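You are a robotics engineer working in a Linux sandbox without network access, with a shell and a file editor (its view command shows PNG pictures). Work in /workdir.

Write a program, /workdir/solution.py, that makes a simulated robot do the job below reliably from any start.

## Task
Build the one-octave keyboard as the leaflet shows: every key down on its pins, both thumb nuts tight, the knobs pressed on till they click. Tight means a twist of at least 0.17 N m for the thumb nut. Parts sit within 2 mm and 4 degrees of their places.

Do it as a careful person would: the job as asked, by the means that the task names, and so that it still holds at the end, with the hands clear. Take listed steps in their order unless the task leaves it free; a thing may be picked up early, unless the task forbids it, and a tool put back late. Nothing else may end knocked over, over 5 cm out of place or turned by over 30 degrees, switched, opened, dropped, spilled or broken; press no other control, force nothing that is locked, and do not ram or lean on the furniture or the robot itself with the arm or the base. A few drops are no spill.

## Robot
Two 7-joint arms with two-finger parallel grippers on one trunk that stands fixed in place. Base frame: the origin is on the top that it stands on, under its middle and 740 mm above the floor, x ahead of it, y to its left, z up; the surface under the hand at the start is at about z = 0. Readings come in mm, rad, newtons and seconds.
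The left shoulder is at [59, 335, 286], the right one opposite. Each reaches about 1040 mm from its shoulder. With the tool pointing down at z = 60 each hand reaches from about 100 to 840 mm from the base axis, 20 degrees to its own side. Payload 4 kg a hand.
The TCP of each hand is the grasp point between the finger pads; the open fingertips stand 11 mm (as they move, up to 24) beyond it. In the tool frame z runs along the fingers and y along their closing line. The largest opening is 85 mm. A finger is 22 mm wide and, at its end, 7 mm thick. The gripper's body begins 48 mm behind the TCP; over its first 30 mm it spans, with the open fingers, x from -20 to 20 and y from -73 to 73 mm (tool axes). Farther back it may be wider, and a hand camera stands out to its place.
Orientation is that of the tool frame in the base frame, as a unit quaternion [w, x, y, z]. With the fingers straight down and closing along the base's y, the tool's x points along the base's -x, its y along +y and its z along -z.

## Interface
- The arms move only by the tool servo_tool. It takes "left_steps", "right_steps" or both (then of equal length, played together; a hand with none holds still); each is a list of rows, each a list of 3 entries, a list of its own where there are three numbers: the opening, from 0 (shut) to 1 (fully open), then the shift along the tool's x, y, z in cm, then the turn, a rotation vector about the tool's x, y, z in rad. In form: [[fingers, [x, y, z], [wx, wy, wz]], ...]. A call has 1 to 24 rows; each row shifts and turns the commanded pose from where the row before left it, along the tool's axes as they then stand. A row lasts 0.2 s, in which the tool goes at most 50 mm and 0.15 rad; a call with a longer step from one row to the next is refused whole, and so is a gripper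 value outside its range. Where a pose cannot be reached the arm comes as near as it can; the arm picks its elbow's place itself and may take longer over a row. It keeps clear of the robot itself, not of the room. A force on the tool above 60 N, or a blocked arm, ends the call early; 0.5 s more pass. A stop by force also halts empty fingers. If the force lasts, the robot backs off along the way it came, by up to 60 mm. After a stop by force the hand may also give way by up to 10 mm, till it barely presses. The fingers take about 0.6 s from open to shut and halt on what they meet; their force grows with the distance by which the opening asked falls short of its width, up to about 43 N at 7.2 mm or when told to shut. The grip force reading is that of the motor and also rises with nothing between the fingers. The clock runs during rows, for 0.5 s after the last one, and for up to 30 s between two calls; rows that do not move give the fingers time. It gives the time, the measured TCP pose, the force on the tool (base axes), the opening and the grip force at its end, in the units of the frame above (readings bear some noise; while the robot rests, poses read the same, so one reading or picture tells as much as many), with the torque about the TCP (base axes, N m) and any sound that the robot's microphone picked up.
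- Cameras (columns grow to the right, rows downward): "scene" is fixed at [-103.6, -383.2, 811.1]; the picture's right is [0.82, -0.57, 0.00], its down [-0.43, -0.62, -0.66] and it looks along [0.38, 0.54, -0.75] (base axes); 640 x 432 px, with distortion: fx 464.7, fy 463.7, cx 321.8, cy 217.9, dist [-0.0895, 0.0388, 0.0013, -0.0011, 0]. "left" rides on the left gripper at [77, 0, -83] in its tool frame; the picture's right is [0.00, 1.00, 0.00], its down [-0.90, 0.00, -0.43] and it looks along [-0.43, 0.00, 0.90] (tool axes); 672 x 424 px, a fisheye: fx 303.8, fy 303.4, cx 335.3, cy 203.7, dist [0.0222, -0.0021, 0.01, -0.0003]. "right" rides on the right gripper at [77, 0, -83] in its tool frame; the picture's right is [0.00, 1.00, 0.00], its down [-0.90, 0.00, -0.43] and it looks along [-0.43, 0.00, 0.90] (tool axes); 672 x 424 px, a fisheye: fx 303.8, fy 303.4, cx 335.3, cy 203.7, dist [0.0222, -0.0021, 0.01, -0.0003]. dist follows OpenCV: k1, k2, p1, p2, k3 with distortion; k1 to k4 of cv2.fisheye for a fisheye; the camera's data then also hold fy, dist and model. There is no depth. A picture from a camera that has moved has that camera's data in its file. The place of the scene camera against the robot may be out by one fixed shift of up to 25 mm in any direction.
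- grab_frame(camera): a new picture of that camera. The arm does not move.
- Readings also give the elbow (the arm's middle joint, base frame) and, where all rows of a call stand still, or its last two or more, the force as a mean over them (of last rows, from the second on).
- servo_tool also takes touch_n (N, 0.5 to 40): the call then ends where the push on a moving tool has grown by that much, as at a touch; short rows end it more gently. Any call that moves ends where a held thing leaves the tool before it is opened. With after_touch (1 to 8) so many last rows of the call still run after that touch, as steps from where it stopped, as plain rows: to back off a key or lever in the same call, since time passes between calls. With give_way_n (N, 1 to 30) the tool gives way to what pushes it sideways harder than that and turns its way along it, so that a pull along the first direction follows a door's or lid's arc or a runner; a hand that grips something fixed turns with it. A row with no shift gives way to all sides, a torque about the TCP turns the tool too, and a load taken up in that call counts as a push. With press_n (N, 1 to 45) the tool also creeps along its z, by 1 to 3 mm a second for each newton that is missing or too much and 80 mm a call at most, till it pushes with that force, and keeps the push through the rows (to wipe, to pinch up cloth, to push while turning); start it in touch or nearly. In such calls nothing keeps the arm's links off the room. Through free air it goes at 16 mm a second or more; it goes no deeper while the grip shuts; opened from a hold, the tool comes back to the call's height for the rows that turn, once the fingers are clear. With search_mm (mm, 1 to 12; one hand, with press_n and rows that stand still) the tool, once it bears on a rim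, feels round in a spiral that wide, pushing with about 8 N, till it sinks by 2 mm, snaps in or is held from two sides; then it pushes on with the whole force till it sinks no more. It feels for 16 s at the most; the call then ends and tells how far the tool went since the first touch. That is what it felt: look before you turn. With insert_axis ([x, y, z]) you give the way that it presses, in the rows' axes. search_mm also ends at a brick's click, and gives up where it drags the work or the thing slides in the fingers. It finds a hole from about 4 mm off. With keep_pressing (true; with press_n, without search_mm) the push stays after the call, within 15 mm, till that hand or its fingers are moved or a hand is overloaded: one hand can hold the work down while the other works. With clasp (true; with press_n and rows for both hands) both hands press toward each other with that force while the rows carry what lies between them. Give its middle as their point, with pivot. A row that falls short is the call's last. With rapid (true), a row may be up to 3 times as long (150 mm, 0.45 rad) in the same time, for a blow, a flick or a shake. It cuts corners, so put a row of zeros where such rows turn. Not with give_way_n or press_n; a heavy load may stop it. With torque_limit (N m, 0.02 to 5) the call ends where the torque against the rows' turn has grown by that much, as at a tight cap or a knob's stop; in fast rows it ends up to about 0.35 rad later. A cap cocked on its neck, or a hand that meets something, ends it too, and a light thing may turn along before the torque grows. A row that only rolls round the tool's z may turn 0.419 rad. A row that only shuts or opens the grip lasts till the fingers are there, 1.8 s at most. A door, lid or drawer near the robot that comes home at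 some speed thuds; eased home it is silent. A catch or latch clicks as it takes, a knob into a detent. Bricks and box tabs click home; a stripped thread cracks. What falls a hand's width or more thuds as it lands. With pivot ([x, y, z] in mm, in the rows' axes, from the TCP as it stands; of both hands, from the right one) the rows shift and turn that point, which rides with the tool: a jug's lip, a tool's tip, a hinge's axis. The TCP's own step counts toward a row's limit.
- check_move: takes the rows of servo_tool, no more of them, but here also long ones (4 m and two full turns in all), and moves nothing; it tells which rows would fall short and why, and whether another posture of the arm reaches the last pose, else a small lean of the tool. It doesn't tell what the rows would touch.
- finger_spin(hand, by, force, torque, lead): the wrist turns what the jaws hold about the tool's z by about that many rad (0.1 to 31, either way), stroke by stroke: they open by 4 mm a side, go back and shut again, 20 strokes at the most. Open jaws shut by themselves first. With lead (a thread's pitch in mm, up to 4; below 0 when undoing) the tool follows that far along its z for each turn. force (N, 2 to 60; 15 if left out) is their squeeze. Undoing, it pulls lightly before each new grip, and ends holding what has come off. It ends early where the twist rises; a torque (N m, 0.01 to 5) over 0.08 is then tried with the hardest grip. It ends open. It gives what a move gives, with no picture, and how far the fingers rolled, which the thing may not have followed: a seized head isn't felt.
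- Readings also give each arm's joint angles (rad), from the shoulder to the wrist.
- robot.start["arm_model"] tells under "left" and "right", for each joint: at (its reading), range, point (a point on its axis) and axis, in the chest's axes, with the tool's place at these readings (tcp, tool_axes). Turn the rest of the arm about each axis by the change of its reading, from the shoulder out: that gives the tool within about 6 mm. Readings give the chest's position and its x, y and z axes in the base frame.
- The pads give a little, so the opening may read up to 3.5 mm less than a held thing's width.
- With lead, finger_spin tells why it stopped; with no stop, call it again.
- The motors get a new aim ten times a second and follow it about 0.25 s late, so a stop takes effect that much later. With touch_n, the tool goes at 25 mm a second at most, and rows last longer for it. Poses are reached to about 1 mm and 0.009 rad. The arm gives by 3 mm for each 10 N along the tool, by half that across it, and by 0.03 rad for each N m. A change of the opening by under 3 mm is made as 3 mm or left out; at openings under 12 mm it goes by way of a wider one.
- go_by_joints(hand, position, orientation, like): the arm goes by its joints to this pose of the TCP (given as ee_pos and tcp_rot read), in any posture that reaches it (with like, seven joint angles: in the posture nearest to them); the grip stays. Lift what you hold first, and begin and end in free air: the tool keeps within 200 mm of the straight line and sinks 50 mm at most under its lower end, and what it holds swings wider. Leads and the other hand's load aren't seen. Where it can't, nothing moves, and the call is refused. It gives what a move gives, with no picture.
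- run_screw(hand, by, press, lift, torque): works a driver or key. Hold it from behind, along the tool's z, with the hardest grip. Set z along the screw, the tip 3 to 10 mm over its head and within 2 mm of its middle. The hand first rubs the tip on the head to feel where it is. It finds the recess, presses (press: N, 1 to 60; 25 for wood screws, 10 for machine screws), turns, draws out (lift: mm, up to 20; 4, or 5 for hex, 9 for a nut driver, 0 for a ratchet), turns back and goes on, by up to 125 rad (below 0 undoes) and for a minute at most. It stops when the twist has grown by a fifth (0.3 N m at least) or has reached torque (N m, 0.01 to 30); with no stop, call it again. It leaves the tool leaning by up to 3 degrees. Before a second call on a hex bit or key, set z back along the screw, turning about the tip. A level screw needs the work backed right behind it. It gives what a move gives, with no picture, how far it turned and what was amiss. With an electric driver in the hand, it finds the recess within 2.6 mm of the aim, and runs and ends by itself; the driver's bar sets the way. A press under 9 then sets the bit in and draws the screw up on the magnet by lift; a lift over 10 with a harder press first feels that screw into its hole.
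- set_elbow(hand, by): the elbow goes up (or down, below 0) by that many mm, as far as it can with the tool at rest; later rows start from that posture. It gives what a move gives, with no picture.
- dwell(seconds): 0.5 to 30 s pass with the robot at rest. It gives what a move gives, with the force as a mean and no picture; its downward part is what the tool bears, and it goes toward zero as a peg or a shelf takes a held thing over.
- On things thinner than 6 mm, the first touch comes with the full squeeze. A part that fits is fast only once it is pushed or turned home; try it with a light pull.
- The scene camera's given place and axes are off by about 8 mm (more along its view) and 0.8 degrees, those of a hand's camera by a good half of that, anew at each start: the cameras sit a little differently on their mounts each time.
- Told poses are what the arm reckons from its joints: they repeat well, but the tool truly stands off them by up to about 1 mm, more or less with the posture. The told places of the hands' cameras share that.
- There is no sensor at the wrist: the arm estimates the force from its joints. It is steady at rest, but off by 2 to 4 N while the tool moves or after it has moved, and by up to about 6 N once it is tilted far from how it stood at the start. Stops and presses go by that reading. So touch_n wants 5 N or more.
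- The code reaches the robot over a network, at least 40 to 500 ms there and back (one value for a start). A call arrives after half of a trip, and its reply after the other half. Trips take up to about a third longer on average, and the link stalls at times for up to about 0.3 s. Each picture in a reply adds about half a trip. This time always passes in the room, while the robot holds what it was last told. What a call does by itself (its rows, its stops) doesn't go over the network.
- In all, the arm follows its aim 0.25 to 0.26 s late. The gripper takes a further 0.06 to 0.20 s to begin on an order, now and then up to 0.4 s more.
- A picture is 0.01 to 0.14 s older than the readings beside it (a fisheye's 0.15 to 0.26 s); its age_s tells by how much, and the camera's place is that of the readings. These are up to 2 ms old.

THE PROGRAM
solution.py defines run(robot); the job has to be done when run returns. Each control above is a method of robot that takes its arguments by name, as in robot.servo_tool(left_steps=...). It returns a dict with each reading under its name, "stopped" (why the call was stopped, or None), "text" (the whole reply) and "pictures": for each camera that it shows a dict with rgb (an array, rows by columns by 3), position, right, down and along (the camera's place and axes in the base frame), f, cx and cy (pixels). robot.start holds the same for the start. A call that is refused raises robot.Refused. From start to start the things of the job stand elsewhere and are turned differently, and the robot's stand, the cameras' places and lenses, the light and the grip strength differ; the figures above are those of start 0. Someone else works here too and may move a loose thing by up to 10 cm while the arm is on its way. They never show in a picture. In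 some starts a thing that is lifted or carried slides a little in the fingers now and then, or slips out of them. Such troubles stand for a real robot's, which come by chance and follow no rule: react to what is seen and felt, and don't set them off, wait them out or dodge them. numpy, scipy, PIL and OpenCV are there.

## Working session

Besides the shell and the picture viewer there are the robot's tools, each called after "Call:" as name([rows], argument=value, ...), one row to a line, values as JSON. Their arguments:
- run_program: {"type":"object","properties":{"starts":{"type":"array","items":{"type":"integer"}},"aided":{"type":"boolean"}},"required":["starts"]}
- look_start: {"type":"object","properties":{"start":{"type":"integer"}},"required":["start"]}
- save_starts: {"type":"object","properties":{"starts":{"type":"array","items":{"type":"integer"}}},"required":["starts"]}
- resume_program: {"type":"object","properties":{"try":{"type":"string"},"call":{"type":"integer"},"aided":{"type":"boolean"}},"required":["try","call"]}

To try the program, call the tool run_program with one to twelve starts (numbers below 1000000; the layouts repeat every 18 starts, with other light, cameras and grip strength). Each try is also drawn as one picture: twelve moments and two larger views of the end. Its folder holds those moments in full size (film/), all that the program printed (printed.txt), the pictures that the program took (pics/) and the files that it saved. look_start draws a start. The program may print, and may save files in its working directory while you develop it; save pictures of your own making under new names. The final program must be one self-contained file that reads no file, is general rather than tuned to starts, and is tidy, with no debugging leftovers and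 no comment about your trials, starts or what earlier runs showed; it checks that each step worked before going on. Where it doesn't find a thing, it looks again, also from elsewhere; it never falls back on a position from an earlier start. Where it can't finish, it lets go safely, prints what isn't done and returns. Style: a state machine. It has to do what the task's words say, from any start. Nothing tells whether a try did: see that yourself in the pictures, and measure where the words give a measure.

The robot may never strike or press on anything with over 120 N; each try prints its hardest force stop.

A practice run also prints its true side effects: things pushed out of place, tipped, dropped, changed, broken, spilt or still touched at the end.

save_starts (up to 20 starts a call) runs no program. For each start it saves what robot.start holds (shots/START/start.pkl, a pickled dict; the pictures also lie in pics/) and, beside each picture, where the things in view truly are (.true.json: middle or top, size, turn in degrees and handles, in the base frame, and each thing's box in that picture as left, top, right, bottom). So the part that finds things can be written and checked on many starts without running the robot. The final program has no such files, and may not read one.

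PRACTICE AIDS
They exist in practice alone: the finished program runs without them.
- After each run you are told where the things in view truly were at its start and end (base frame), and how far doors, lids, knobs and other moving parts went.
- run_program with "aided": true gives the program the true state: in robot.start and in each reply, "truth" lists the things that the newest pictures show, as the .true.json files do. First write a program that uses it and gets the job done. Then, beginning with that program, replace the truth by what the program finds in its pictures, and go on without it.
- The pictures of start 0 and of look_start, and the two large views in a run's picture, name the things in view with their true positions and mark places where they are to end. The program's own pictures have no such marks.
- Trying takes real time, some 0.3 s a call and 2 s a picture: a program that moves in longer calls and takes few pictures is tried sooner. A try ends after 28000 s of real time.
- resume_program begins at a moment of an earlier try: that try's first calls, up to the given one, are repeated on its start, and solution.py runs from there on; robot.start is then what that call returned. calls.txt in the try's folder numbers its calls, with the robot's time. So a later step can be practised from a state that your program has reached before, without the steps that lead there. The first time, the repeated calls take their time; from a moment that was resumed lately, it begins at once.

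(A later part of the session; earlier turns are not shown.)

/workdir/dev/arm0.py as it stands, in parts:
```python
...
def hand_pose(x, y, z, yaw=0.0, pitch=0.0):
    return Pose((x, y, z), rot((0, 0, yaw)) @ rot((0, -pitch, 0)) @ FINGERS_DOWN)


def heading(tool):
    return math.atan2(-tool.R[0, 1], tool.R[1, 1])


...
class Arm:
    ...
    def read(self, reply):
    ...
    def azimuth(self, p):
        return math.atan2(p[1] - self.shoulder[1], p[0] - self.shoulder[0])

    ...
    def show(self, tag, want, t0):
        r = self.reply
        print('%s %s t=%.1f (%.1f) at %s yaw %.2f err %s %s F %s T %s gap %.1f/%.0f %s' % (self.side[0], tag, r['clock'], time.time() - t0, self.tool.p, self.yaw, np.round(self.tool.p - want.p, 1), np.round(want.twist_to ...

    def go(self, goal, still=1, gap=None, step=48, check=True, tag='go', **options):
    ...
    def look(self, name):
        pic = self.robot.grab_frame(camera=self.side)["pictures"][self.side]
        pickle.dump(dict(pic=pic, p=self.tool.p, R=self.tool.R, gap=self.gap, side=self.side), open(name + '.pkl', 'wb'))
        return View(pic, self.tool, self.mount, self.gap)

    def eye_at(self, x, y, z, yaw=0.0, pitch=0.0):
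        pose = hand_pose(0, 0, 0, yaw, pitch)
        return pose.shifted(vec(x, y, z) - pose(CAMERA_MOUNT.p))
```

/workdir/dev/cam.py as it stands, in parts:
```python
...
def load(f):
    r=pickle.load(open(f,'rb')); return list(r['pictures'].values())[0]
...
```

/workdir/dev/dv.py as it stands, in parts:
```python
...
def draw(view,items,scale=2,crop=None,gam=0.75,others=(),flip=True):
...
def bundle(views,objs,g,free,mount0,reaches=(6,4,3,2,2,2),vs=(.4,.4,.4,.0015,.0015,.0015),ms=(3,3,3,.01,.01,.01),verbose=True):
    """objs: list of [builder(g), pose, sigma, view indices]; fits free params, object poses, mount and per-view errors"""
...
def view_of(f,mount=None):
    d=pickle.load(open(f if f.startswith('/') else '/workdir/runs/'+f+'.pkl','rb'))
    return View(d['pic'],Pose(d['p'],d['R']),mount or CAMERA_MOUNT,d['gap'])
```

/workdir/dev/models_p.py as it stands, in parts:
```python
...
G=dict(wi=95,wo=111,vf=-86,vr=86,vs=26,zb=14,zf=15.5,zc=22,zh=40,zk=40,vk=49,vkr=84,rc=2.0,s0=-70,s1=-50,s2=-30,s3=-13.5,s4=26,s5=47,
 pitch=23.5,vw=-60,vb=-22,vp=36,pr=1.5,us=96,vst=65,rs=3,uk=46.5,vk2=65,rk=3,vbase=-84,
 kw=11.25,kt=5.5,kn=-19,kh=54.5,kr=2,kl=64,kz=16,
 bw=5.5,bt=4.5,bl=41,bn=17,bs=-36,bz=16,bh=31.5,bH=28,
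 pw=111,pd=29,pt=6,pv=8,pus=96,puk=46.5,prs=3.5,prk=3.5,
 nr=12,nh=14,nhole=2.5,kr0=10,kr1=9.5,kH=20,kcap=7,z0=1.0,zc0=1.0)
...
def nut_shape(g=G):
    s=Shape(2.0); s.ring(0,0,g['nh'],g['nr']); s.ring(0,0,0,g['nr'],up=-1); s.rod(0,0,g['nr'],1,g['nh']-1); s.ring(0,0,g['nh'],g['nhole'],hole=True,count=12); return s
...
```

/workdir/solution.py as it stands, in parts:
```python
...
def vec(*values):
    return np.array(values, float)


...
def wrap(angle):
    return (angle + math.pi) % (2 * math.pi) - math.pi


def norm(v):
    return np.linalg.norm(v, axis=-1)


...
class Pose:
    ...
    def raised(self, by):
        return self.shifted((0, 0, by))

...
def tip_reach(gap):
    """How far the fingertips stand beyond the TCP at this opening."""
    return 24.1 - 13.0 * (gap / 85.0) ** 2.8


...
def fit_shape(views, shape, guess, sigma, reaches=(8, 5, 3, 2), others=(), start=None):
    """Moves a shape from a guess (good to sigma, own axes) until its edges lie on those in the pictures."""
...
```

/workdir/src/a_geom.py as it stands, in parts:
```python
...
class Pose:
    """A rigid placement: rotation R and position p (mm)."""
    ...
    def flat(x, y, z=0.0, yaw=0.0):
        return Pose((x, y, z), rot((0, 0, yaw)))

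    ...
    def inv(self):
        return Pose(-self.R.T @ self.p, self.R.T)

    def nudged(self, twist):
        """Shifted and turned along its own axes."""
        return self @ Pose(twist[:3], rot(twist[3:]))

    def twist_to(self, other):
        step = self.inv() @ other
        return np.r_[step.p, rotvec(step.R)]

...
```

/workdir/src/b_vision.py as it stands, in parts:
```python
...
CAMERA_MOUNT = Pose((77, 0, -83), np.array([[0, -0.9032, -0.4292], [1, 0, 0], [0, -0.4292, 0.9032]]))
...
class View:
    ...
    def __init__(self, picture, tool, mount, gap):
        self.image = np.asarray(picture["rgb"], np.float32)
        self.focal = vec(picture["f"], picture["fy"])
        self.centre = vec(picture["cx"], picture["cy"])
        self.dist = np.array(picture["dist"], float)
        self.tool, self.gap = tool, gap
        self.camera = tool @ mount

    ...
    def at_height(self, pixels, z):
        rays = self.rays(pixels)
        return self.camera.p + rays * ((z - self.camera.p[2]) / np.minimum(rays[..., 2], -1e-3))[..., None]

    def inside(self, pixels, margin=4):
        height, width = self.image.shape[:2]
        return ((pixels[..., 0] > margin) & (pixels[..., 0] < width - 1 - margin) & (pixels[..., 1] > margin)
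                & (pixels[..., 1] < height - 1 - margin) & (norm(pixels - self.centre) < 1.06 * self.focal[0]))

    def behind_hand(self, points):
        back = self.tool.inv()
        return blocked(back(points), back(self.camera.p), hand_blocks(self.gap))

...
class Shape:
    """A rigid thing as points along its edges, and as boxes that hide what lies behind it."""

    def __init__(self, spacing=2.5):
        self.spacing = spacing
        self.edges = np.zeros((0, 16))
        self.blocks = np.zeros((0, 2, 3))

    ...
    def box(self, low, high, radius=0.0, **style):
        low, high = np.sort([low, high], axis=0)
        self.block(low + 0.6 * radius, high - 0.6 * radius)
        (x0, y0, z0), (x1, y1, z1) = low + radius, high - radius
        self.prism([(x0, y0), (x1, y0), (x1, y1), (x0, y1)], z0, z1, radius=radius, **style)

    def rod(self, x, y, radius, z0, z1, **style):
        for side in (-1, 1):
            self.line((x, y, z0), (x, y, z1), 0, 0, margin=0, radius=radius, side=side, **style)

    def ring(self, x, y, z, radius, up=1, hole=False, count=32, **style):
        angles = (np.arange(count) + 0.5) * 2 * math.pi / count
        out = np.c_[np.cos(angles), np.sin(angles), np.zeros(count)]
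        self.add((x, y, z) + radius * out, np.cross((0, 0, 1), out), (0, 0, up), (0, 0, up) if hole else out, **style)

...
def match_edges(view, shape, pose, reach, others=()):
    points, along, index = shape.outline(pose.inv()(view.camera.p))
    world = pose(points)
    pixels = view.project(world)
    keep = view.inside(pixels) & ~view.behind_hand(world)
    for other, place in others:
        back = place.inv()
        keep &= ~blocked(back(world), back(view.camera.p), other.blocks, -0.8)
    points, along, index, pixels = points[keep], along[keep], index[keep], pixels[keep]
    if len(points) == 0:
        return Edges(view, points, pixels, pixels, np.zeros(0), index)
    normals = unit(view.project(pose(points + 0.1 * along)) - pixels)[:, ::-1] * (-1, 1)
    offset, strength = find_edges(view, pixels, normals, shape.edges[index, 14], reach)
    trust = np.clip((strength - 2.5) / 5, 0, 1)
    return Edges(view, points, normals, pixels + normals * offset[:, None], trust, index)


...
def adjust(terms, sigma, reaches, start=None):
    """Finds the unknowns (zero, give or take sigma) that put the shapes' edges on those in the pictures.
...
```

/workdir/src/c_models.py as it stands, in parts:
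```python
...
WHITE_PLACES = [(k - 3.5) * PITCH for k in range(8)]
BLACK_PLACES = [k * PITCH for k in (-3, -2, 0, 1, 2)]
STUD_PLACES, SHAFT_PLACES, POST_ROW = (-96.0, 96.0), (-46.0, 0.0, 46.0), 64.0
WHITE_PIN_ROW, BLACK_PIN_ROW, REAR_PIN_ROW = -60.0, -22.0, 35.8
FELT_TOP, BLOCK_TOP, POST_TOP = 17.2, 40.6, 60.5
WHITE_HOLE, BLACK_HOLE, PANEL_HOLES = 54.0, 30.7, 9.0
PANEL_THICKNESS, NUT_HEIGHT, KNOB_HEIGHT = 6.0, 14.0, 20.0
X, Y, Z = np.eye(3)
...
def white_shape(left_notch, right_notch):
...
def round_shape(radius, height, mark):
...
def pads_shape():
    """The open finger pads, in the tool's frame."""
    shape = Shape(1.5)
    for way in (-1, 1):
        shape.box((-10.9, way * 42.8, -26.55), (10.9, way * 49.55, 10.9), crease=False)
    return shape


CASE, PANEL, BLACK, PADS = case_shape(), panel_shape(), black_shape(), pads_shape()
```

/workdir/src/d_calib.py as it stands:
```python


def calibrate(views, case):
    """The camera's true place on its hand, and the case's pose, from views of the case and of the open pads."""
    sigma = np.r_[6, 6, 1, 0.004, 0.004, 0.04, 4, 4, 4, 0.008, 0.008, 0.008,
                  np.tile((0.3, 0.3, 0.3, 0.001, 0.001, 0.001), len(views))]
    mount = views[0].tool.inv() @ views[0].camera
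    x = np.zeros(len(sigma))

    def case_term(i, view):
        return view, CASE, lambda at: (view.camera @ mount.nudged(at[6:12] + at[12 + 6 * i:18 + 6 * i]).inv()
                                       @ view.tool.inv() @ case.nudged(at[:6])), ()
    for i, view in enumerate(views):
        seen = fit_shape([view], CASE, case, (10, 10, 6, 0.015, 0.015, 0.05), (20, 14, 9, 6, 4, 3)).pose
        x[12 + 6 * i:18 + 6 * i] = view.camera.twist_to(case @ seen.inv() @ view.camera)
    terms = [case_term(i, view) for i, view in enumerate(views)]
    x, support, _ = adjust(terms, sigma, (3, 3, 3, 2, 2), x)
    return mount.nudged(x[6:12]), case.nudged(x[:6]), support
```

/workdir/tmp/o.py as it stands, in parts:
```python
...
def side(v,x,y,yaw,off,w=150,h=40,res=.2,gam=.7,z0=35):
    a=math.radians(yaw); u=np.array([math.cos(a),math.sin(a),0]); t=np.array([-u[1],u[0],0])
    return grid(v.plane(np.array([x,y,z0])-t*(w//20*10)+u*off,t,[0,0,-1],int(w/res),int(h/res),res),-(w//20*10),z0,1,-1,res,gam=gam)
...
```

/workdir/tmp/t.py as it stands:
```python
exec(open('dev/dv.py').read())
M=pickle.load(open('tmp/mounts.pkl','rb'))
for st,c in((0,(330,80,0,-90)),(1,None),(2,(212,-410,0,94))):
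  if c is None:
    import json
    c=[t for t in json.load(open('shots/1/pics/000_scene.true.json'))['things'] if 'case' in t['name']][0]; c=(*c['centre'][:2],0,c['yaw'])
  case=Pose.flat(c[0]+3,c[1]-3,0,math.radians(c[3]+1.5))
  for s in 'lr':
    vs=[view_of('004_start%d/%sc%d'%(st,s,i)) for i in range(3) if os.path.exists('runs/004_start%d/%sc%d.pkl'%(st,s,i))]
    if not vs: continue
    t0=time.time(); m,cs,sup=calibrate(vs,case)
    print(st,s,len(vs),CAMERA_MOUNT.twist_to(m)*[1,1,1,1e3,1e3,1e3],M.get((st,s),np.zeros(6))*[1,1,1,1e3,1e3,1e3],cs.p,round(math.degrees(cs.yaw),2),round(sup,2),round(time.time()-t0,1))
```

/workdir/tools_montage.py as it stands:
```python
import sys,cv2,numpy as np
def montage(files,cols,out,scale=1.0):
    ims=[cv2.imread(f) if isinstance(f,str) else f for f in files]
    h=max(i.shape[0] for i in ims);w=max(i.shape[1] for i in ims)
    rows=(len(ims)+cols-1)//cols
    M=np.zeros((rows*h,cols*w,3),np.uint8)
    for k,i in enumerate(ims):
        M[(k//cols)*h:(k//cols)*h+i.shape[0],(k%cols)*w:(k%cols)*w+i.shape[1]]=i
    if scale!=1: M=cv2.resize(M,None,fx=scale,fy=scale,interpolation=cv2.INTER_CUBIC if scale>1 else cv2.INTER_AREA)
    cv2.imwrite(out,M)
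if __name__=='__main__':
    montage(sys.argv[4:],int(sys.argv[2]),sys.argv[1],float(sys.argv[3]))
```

```bash
cd /workdir; python3 - <<'E'
s=open('src/b_vision.py').read()
s=s.replace("    keep = view.inside(pixels) & ~view.behind_hand(world)\n","    keep = view.inside(pixels)\n    if not shape.of_hand:\n        keep &= ~view.behind_hand(world)\n")
s=s.replace("    def __init__(self, spacing=2.5):\n        self.spacing = spacing\n","    def __init__(self, spacing=2.5, of_hand=False):\n        self.spacing, self.of_hand = spacing, of_hand\n")
open('src/b_vision.py','w').write(s)
s=open('src/c_models.py').read()
s=s.replace("shape = Shape(1.5)\n    for way in (-1, 1):\n        shape.box((-10.9","shape = Shape(1.5, of_hand=True)\n    for way in (-1, 1):\n        shape.box((-10.9")
open('src/c_models.py','w').write(s)
s=open('src/d_calib.py').read()
s=s.replace("""    x, support, _ = adjust(terms, sigma, (3, 3, 3, 2, 2), x)
""","""    x, _, _ = adjust(terms, sigma, (3, 3, 3), x)
    terms += [(view, PADS, lambda at, view=view: view.camera @ mount.nudged(at[6:12]).inv(), ()) for view in views]
    x, support, _ = adjust(terms, sigma, (5, 3, 2, 2), x)
""")
open('src/d_calib.py','w').write(s)
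E
cat >> tmp/t.py <<'E'
    if st==0:
        vs=[view_of('004_start%d/%sc%d'%(st,s,i),m) for i in range(3)]
        globals().setdefault('ims',[]).append(draw(vs[0],[(PADS,vs[0].tool),(CASE,cs)]))
        globals().setdefault('MM',{})[s]=m
montage(ims,1,'tmp/a.png')
pickle.dump({s:CAMERA_MOUNT.twist_to(m) for s,m in MM.items()},open('tmp/mounts0.pkl','wb'))
E
python3 tmp/t.py
```

```text
0 l 3 [-2.171 -1.581  0.953 -8.94   4.727  2.88 ] [-1.725 -1.557  1.019 -9.509  2.813  4.749] [329.961  80.174   0.157] -89.99 0.85 0.6
0 r 3 [ 0.85   0.284  5.8    1.798  3.996 -6.897] [ 1.264  0.227  5.748  2.093  2.92  -7.127] [330.51   79.778   0.145] -89.95 0.83 0.5
1 l 3 [-7.226  1.542  5.625 -2.209  3.758 -1.948] [-7.042  1.23   5.73  -3.12   3.543 -1.154] [330.143  79.316   0.303] -90.07 0.84 0.6
1 r 3 [-2.97  -3.296  0.98  -2.355 -1.225 -3.142] [-2.82  -3.117  0.916 -1.91  -1.926 -1.448] [330.292  79.925  -0.002] -90.02 0.87 0.6
2 r 2 [ 4.308 -0.427  1.354  6.507  5.231 -8.405] [0. 0. 0. 0. 0. 0.] [ 211.428 -409.587    0.173] 93.64 0.82 0.4
```

View /workdir/tmp/a.png

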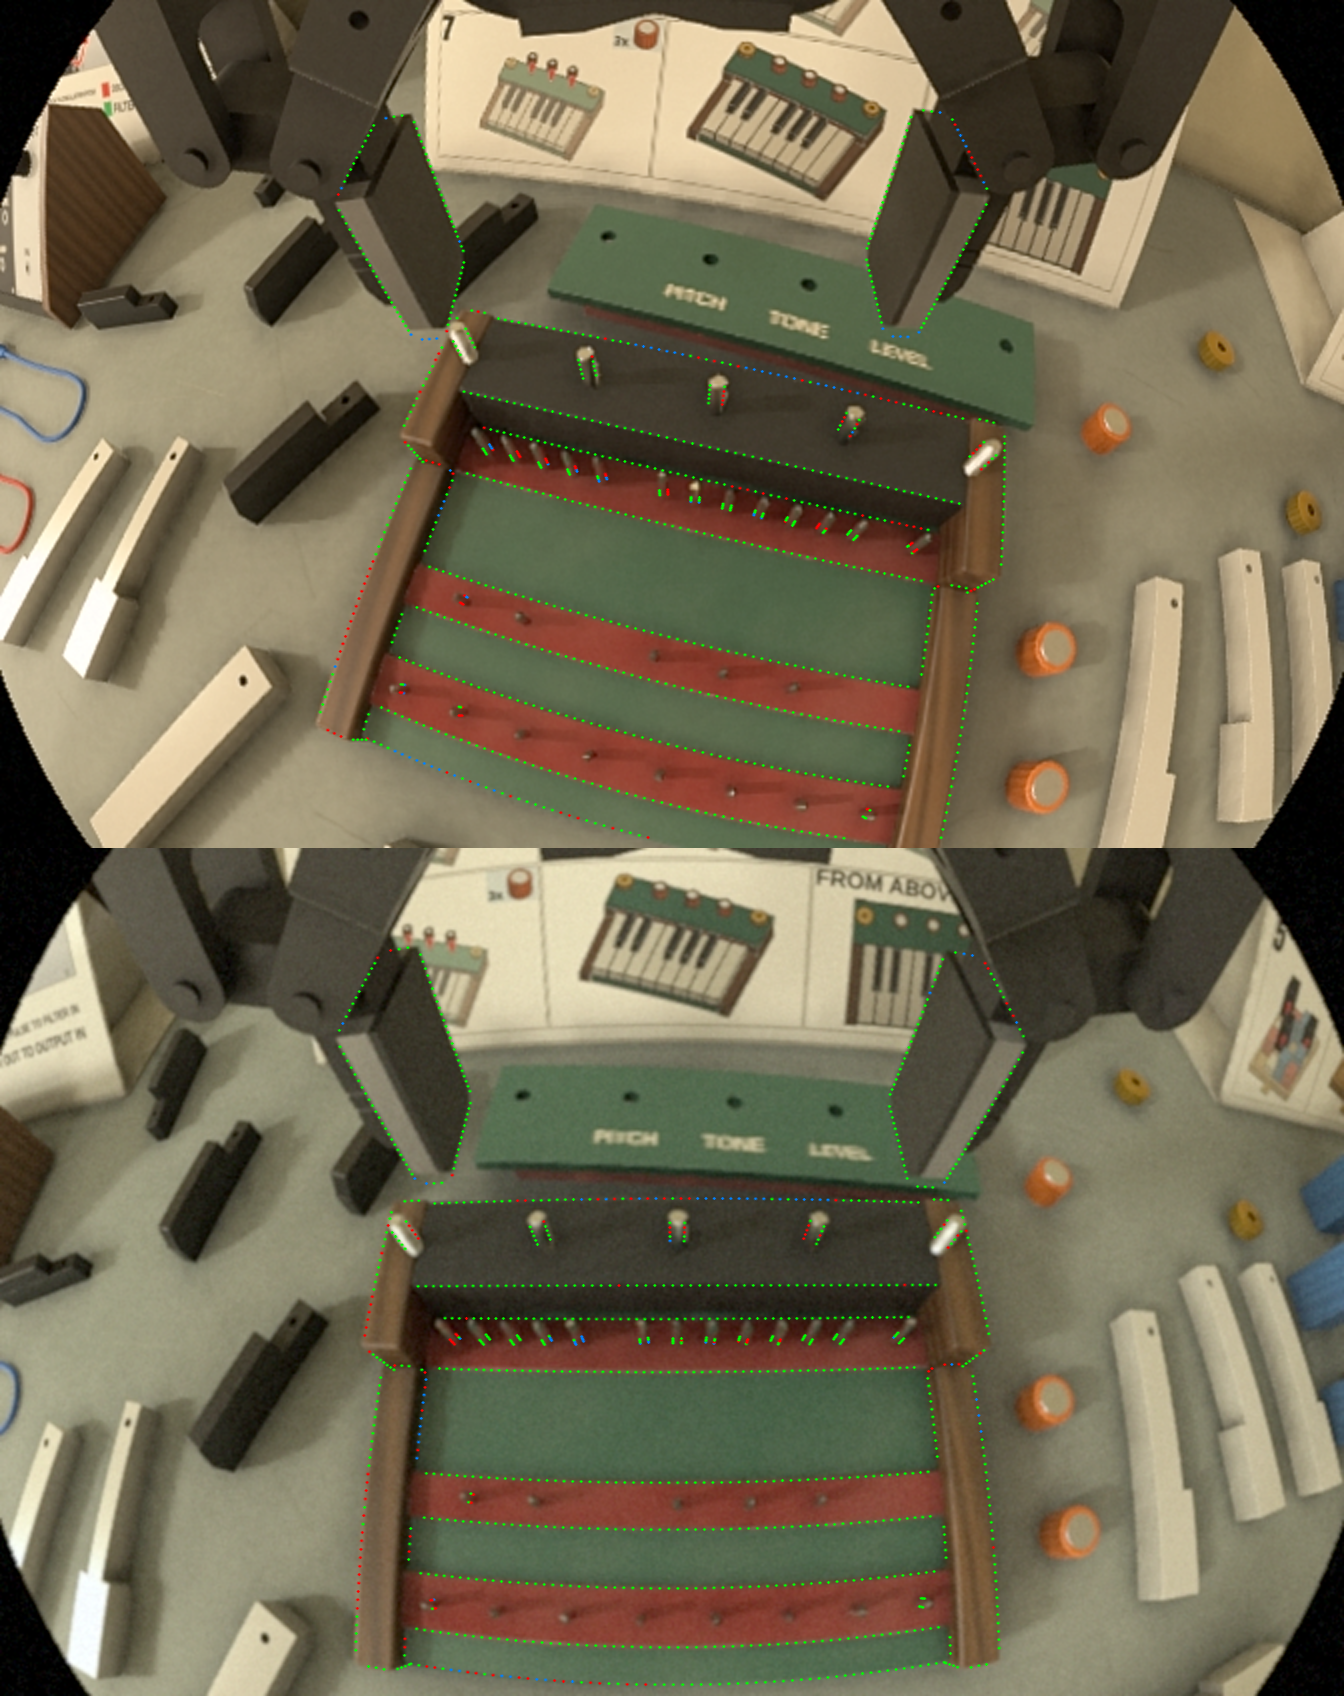

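```bash
cd /workdir; cat > tmp/t.py <<'E'
exec(open('dev/dv.py').read()); exec(open('dev/models_p.py').read())
M=pickle.load(open('tmp/mounts0.pkl','rb'))
mr=CAMERA_MOUNT.nudged(M['r'])
V=[view_of('004_start0/r%s'%n,mr) for n in ('c0','c1','c2','s0','s1','s2')]
def px(x,y): return (671-x/2,423-(y-848)/2)
P=[V[0].at_height(np.array(px(*p)),z) for p,z in (((1047,1400),18),((1072,1530),18),((1049,1178),18),((1245,1218),12),((1131,1085),12))]
print(np.array(P))
F=lambda p:Pose.flat(p[0],p[1])
sg=[3,3,.01,.0001,.0001,.0001]
def knob2(g):
    s=Shape(2.0); s.ring(0,0,g['kH'],g['kr1'],crease=False); s.ring(0,0,1,g['kr0'],up=-1); s.rod(0,0,(g['kr0']+g['kr1'])/2,3,14); s.ring(0,0,g['kH2'],g['kcap'],hole=True); return s
G.update(kH=18,kH2=18,kr1=10.5,kr0=10.5)
g,poses,m=bundle(V,[[knob2,F(p),sg,range(6)] for p in P[:3]]+[[nut_shape,F(p),sg,range(6)] for p in P[3:]],G,'kH kH2 kr0 kr1 kcap nr nh nhole'.split(),mr,reaches=(8,6,4,3,3,2,2,2),ms=[1e-4]*3+[1e-6]*3)
ims=[draw(V[j],[(knob2(g) if i<3 else nut_shape(g),poses[i])],scale=6,crop=(poses[i].p+[0,0,8],280,280)) for i in (0,1,3) for j in (0,1,2,3,5)]
montage(ims,5,'tmp/a.png')
E
python3 tmp/t.py
```

```text
[[ 339.614  -66.456   18.   ]
 [ 287.509  -69.687   18.   ]
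 [ 446.38   -99.456   18.   ]
 [ 436.097 -255.241   12.   ]
 [ 528.637 -201.395   12.   ]]
n 1327 med 0.29148982489118114
kH=17.05(0.33), kH2=16.99(0.29), kr0=9.20(0.15), kr1=9.89(0.14), kcap=9.91(0.07), nr=11.76(0.13), nh=13.29(0.45), nhole=2.37(0.24)
mount [-0. -0.  0.  0. -0.  0.] view rms [0.087 0.118 0.107 0.608 0.503 0.236]
[340.133 -70.235   0.   ] -0.0 0.0 | [286.461 -73.898   0.   ] -0.0 0.0 | [ 450.451 -105.397    0.   ] 0.0 0.0 | [ 436.529 -259.762    0.   ] 0.0 0.0 | [ 529.933 -204.402   -0.   ] -0.0 0.0 | 
```

View /workdir/tmp/a.png

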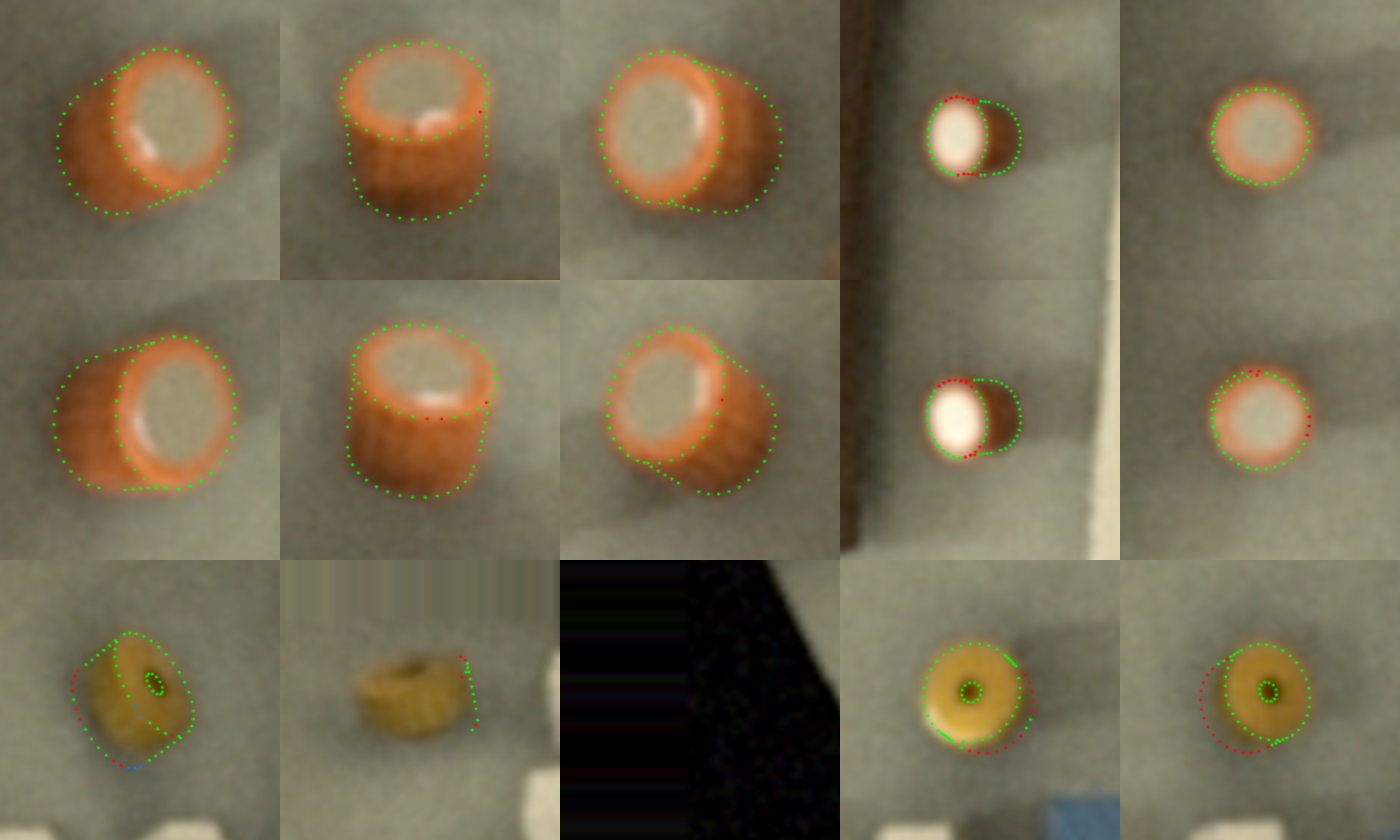

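Call:
save_starts(starts=[18,36,54])

```text
shots/18: start.pkl, pics/000_scene.true.json, pics/000_right.true.json, pics/000_left.true.json
shots/36: start.pkl, pics/000_scene.true.json, pics/000_right.true.json, pics/000_left.true.json
shots/54: start.pkl, pics/000_scene.true.json, pics/000_right.true.json, pics/000_left.true.json
```

```bash
cd /workdir; python3 -c "
import pickle
for s in (0,18,36,54):
    d=pickle.load(open('shots/%d/start.pkl'%s,'rb')); print(s,d['pictures']['scene']['f'],d['left_ee_pos'],d['right_ee_pos'],d['chest position'])
    import json
    print([(t['name'][:5],t['centre'],t['yaw']) for t in json.load(open('shots/%d/pics/000_scene.true.json'%s))['things']][:5])
"; sed -n 1,12p runs/004_start0/calls.txt | cut -c1-200
```

```text
0 464.7 [417.9, 191.1, 263.6] [444.5, -119.0, 329.6] [-0.0, 0.2, 285.9]
[('keybo', [330.0, 80.0, 30.0], -90.0), ('white', [313.0, -132.0, 8.0], -95.0), ('white', [148.0, 150.0, 8.0], 83.0), ('white', [252.0, 407.0, 8.0], -103.0), ('white', [340.0, -255.0, 8.0], -88.0)]
18 439.6 [448.2, 307.6, 313.4] [445.7, -112.6, 292.2] [0.3, 0.0, 285.7]
[('keybo', [330.0, 80.0, 30.0], -90.0), ('white', [313.0, -132.0, 8.0], -95.0), ('white', [148.0, 150.0, 8.0], 83.0), ('white', [252.0, 407.0, 8.0], -103.0), ('white', [340.0, -255.0, 8.0], -88.0)]
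36 475.2 [534.3, 376.9, 271.8] [436.3, -146.1, 262.7] [0.1, -0.2, 286.0]
[('keybo', [330.0, 80.0, 30.0], -90.0), ('white', [313.0, -132.0, 8.0], -95.0), ('white', [147.0, 150.0, 8.0], 83.0), ('white', [251.0, 407.0, 8.0], -103.0), ('white', [340.0, -255.0, 8.0], -88.0)]
54 453.7 [451.2, 303.6, 318.3] [506.8, -195.7, 245.6] [0.0, -0.1, 285.7]
[('keybo', [330.0, 80.0, 30.0], -90.0), ('white', [313.0, -132.0, 8.0], -95.0), ('white', [147.0, 150.0, 8.0], 83.0), ('white', [251.0, 407.0, 8.0], -103.0), ('white', [340.0, -255.0, 8.0], -88.0)]
1 0.1 s check_move
2 0.9 s servo_tool
3 1.0 s check_move
4 2.8 s servo_tool
5 2.9 s grab_frame
6 3.7 s servo_tool
7 3.8 s check_move
8 6.1 s servo_tool
9 6.2 s grab_frame
10 6.3 s check_move
11 9.7 s servo_tool
12 9.8 s grab_frame
```

```bash
cd /workdir; cat >> src/c_models.py <<'E'
NUT, KNOB = round_shape(12, NUT_HEIGHT, 2.5), round_shape(9.8, 17.3, 7.0)
E
sed -i 's/6.0, 14.0, 20.0/6.0, 14.0, 17.3/' src/c_models.py
cat > dev/exp_common.py <<'E'

import builtins
_log = open('log.txt', 'w')
def print(*a):
    builtins.print(*a, file=_log, flush=True)
np.set_printoptions(precision=2, suppress=True, linewidth=200)
def desc(p): return '%s yaw %.2f rv %s' % (p.p, math.degrees(p.yaw), np.round((p.R.T @ Z)[:2] * 1e3))
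def tw(a, b): return a.twist_to(b) * [1, 1, 1, 1e3, 1e3, 1e3]
def F(x, y, yaw, z=0): return Pose.flat(x, y, z, math.radians(yaw))

def calib(a, case):
    cx, cy = case.p[:2]
    az = a.azimuth((cx, cy)); views = []
    for i, (rel, h) in enumerate(((4.2, 230), (2.6, 190), (1.0, 230))):
        yaw = az + a.sign * rel
        if a.go(a.eye_at(cx - 40 * math.cos(yaw), cy - 40 * math.sin(yaw), h, yaw, 0), still=2): views.append(a.look(a.side[0] + 'c%d' % i))
    a.mount, case, sup = calibrate(views, case)
    print('mount', tw(CAMERA_MOUNT, a.mount), desc(case), sup)
    pickle.dump(CAMERA_MOUNT.twist_to(a.mount), open('mount_%s.pkl' % a.side[0], 'wb'))
    return case

def grip_set(a, gap, rows=1):
    a.opening = gap / 85
    a.run([a.aim] * rows, 'grip')

def pick(a, name, shape, pose, grip, gap, zs=0.5):
    tool = pose @ grip
    a.go(a.aim.raised(max(0, 150 - a.aim.p[2])), still=0)
    a.go(Pose((*tool.p[:2], 150), tool.R), still=0, gap=gap)
    a.go(tool.raised(55), still=2)
    fit = fit_shape([a.look(name + '_pick')], shape, pose, (3, 3, zs, .003, .003, .04), (12, 8, 5, 3, 2, 2))
    print(name, 'seen', desc(fit.pose), fit.support, fit.count)
    pose = fit.pose
    tool = Pose.flat(*pose.p, pose.yaw) @ grip
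    a.go(tool.raised(8), still=0)
    a.go(tool, still=1, touch_n=10)
    grip_set(a, 0)
    held = a.tool.inv() @ pose
    a.go(tool.raised(10), still=0)
    a.go(Pose((*tool.p[:2], 130), tool.R), still=0)
    return held

def align(a, name, shape, held, case, seat, lift, sigma, n=2, others=()):
    for i in range(n):
        want = (case @ seat).raised(lift) @ held.inv()
        if i == 0: a.go(Pose((*want.p[:2], max(130, want.p[2])), want.R), still=0)
        a.go(want, still=2)
        v = a.look(name + '_hover%d' % i)
        f = fit_shape([v], shape, a.tool @ held, sigma, (6, 4, 3, 2, 2))
        print(name, 'held change', tw(a.tool @ held, f.pose), f.support, f.count)
        held = a.tool.inv() @ f.pose
        c = fit_shape([v], CASE, case, (1, 1, .5, .002, .002, .005), (5, 3, 2, 2), others=[(shape, f.pose)] + [(s, case @ p) for s, p in others])
        print(name, 'case change', tw(case, c.pose), c.support, c.count)
        case = c.pose
        print(name, 'off', tw((case @ seat).raised(lift), f.pose))
        pickle.dump((f.pose.p, f.pose.R, case.p, case.R), open(name + '_hover%d_fit.pkl' % i, 'wb'))
    return held, case

def creep(a, base, heights, limit=15):
    f0 = None
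    for h in heights:
        a.go(base.raised(h), still=2, tag='creep %.1f' % h)
        f0 = a.force if f0 is None else f0
        if norm(a.force - f0) > limit: return False
    return True
E
cat > dev/exp1.py <<'E'

def keys(robot, a, case, jobs):
    placed = []
    for name, shape, pose, seat, grip, gap, low in jobs:
        held = pick(a, name, shape, pose, grip, gap)
        held, case = align(a, name, shape, held, case, seat, 26, (.3, 1.5, .7, .015, .003, .004), others=placed)
        base = case @ seat @ held.inv()
        creep(a, base, [h for h in (24, 21, 18, 14, 11, 9, 7.5, 5, 3, 1, 0, -1) if h >= low])
        a.look(name + '_down')
        grip_set(a, a.gap + 4)
        a.go(a.aim.raised(50), still=2)
        v = a.look(name + '_after')
        f = fit_shape([v], shape, case @ seat, (1, 1, 4, .03, .02, .02), (10, 6, 4, 3, 2), others=[(s, case @ p) for s, p in placed])
        print(name, 'after', tw(case @ seat, f.pose), f.support)
        placed.append((shape, seat))
    return case

def top(robot, a, case):
    seat = Pose((0, POST_ROW - PANEL_HOLES, BLOCK_TOP))
    held = pick(a, 'panel', PANEL, F(468, 55, -94, 17), hand_pose(0, 0, -3 + tip_reach(58), -math.pi if a.sign < 0 else 0), 76)
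    held, case = align(a, 'panel', PANEL, held, case, seat, 32, (1.5, .5, 1, .01, .015, .006))
    base = case @ seat @ held.inv()
    creep(a, base, (22, 20, 18, 16, 13, 9, 6, 4, 3.2))
    a.look('panel_down')
    grip_set(a, 72)
    a.go(a.aim.raised(60), still=2)
    v = a.look('panel_after')
    f = fit_shape([v], PANEL, case @ seat, (1, 1, 4, .03, .02, .02), (10, 6, 4, 3, 2))
    print('panel after', tw(case @ seat, f.pose), f.support)
    return case

def rounds(robot, a, case, what):
    for name, xy, u in what:
        nut = name.startswith('nut'); shape = NUT if nut else KNOB
        yaw = math.degrees(a.azimuth(xy) + a.sign * 1.2)
        for i, dy in enumerate((0, 2.0)):
            a.go(a.aim.raised(max(0, 150 - a.aim.p[2])), still=0)
            a.go(hand_pose(*xy, 150, math.radians(yaw) + a.sign * dy), still=0, gap=85)
            a.go(hand_pose(*xy, 75, math.radians(yaw) + a.sign * dy), still=2)
            a.look(name + '_close%d' % i)
        held = pick(a, name, shape, F(*xy, yaw + 115 * a.sign), hand_pose(0, 0, 24 + (4 if nut else 5)), 40)
        spot = case(vec(u, POST_ROW, POST_TOP))
        seat = case.inv() @ Pose.flat(*spot, a.azimuth(spot) + a.sign * (3.5 if nut else 1.6))
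        held, case = align(a, name, shape, held, case, seat, 5, (1.5, .3, .7, .001, .001, .001), others=[(PANEL, Pose((0, 55, BLOCK_TOP)))])
        base = case @ seat @ held.inv()
        creep(a, base, (2, 0, -1, -2, -3, -4, -5, -6, -7, -8, -9, -10, -11, -12, -13, -14, -15, -16, -17, -18), 8 if nut else 35)
        a.look(name + '_down')
        if nut:
            for k in range(4):
                t0 = time.time()
                r = robot.finger_spin(hand=a.side, by=20, force=15, torque=0.22, lead=1.0)
                a.read(r); a.aim = a.tool; a.yaw += wrap(heading(a.aim) - a.yaw); a.show('spin', base, t0)
                a.look(name + '_spun%d' % k)
        grip_set(a, 40)
        a.go(a.aim.raised(50), still=2)
        a.look(name + '_after')

def run(robot):
    L, R = Arm(robot, 'left'), Arm(robot, 'right')
    which = round(robot.start['pictures']['scene']['f'])
    a, b = (L, R) if which in (465, 475) else (R, L)
    for x in (a, b): x.go(x.aim.raised(max(0, 310 - x.aim.p[2])), still=0)
    b.go(hand_pose(330, b.sign * 450, 310, b.sign * 1.0), still=0)
    case = calib(a, F(330, 80, -90))
    W = lambda k: Pose((WHITE_PLACES[k], REAR_PIN_ROW - WHITE_HOLE, FELT_TOP))
    B = lambda k: Pose((BLACK_PLACES[k], REAR_PIN_ROW - BLACK_HOLE, FELT_TOP))
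    H = math.pi / 2
    if which == 465:
        keys(robot, a, case, [('D', white_shape(1, 1), F(148, 150, 83), W(1), hand_pose(0, 15, 33, H), 30, -1),
                              ('C2', white_shape(0, 0), F(197, 259, -117), W(7), hand_pose(0, 15, 33, -H), 40, -1),
                              ('b0', BLACK, F(347, 256, -118), B(0), hand_pose(0, -5, 44, -H), 30, -1)])
    elif which == 475:
        rounds(robot, a, case, [('knob0', (340, -70), 0)])
    elif which == 440:
        case = top(robot, a, case)
        rounds(robot, a, case, [('nut0', (436.5, -260), 96), ('knob0', (340, -70), 46)])
    a.go(a.aim.raised(100))
E
cat src/*.py dev/arm0.py dev/exp_common.py dev/exp1.py > solution.py; python3 -c "import solution"; rm -f log.txt
```

```text
(no output)
```

Call:
run_program(starts=[0,18], aided=true)

```text
start 0: the program ran to its end; ended at 115 s after 120 calls; force stops 0; side effects: none; picture: runs/006_start0/film.png
truly, at the start (base frame, mm): keyboard case middle [330.0, 80.0, 30.0], turned -90.0 degrees; white piano key middle [313.0, -132.0, 8.0], turned -95.0 degrees; white piano key middle [148.0, 150.0, 8.0], turned 83.0 degrees; white piano key middle [252.0, 407.0, 8.0], turned -103.0 degrees; white piano key middle [340.0, -255.0, 8.0], turned -88.0 degrees; white piano key middle [191.0, -133.0, 8.0], turned 8.0 degrees; white piano key middle [268.0, 335.0, 8.0], turned -95.0 degrees; white piano key middle [337.0, -195.0, 8.0], turned -87.0 degrees; white piano key middle [197.0, 259.0, 8.0], turned -117.0 degrees; black piano key middle [539.0, 406.0, 14.0], turned 96.0 degrees; black piano key middle [347.0, 256.0, 14.0], turned -118.0 degrees; black piano key middle [473.0, 219.0, 14.0], turned -109.0 degrees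; black piano key middle [451.0, 325.0, 14.0], turned -102.0 degrees; black piano key middle [397.0, 460.0, 14.0], turned -166.0 degrees; top panel middle [468.0, 55.0, 16.0], turned -94.0 degrees; thumb nut middle [436.0, -260.0, 7.0], turned 3.0 degrees
truly, at the end (base frame, mm): keyboard case middle [330.0, 80.0, 30.0], turned -90.0 degrees; white piano key middle [313.0, -132.0, 8.0], turned -95.0 degrees; white piano key middle [148.0, 150.0, 8.0], turned 83.0 degrees; white piano key middle [252.0, 407.0, 8.0], turned -103.0 degrees; white piano key middle [340.0, -255.0, 8.0], turned -88.0 degrees; white piano key middle [191.0, -133.0, 8.0], turned 8.0 degrees; white piano key middle [268.0, 335.0, 8.0], turned -95.0 degrees; white piano key middle [337.0, -195.0, 8.0], turned -87.0 degrees; white piano key middle [197.0, 259.0, 8.0], turned -117.0 degrees; black piano key middle [539.0, 406.0, 14.0], turned 96.0 degrees; black piano key middle [336.0, 150.0, 31.0], turned -90.0 degrees; black piano key middle [473.0, 219.0, 14.0], turned -109.0 degrees; black piano key middle [451.0, 325.0, 14.0], turned -102.0 degrees; black piano key middle [397.0, 460.0, 14.0], turned -166.0 degrees; top panel middle [468.0, 55.0, 16.0], turned -94.0 degrees; thumb nut middle [436.0, -260.0, 7.0], turned 3.0 degrees

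start 18: the program ran to its end; ended at 196 s after 165 calls; force stops 0; side effects: none; picture: runs/006_start18/film.png
truly, at the start (base frame, mm): keyboard case middle [330.0, 80.0, 30.0], turned -90.0 degrees; white piano key middle [313.0, -132.0, 8.0], turned -95.0 degrees; white piano key middle [148.0, 150.0, 8.0], turned 83.0 degrees; white piano key middle [252.0, 407.0, 8.0], turned -103.0 degrees; white piano key middle [340.0, -255.0, 8.0], turned -88.0 degrees; white piano key middle [191.0, -133.0, 8.0], turned 8.0 degrees; white piano key middle [268.0, 335.0, 8.0], turned -95.0 degrees; white piano key middle [337.0, -195.0, 8.0], turned -87.0 degrees; white piano key middle [197.0, 259.0, 8.0], turned -117.0 degrees; black piano key middle [539.0, 406.0, 14.0], turned 96.0 degrees; black piano key middle [347.0, 256.0, 14.0], turned -118.0 degrees; black piano key middle [473.0, 219.0, 14.0], turned -109.0 degrees; black piano key middle [451.0, 325.0, 14.0], turned -102.0 degrees; black piano key middle [397.0, 460.0, 14.0], turned -166.0 degrees; top panel middle [468.0, 55.0, 16.0], turned -94.0 degrees; thumb nut middle [436.0, -260.0, 7.0], turned 3.0 degrees
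truly, at the end (base frame, mm): keyboard case middle [330.0, 80.0, 30.0], turned -90.0 degrees; white piano key middle [313.0, -132.0, 8.0], turned -95.0 degrees; white piano key middle [148.0, 150.0, 8.0], turned 83.0 degrees; white piano key middle [252.0, 407.0, 8.0], turned -103.0 degrees; white piano key middle [340.0, -255.0, 8.0], turned -88.0 degrees; white piano key middle [191.0, -133.0, 8.0], turned 8.0 degrees; white piano key middle [268.0, 335.0, 8.0], turned -95.0 degrees; white piano key middle [337.0, -195.0, 8.0], turned -87.0 degrees; white piano key middle [197.0, 259.0, 8.0], turned -117.0 degrees; black piano key middle [539.0, 406.0, 14.0], turned 96.0 degrees; black piano key middle [347.0, 256.0, 14.0], turned -118.0 degrees; black piano key middle [473.0, 219.0, 14.0], turned -109.0 degrees; black piano key middle [451.0, 325.0, 14.0], turned -102.0 degrees; black piano key middle [397.0, 460.0, 14.0], turned -166.0 degrees; top panel middle [385.0, 80.0, 41.0], turned -90.0 degrees; thumb nut middle [432.0, -311.0, 7.0], turned -1.0 degrees
```

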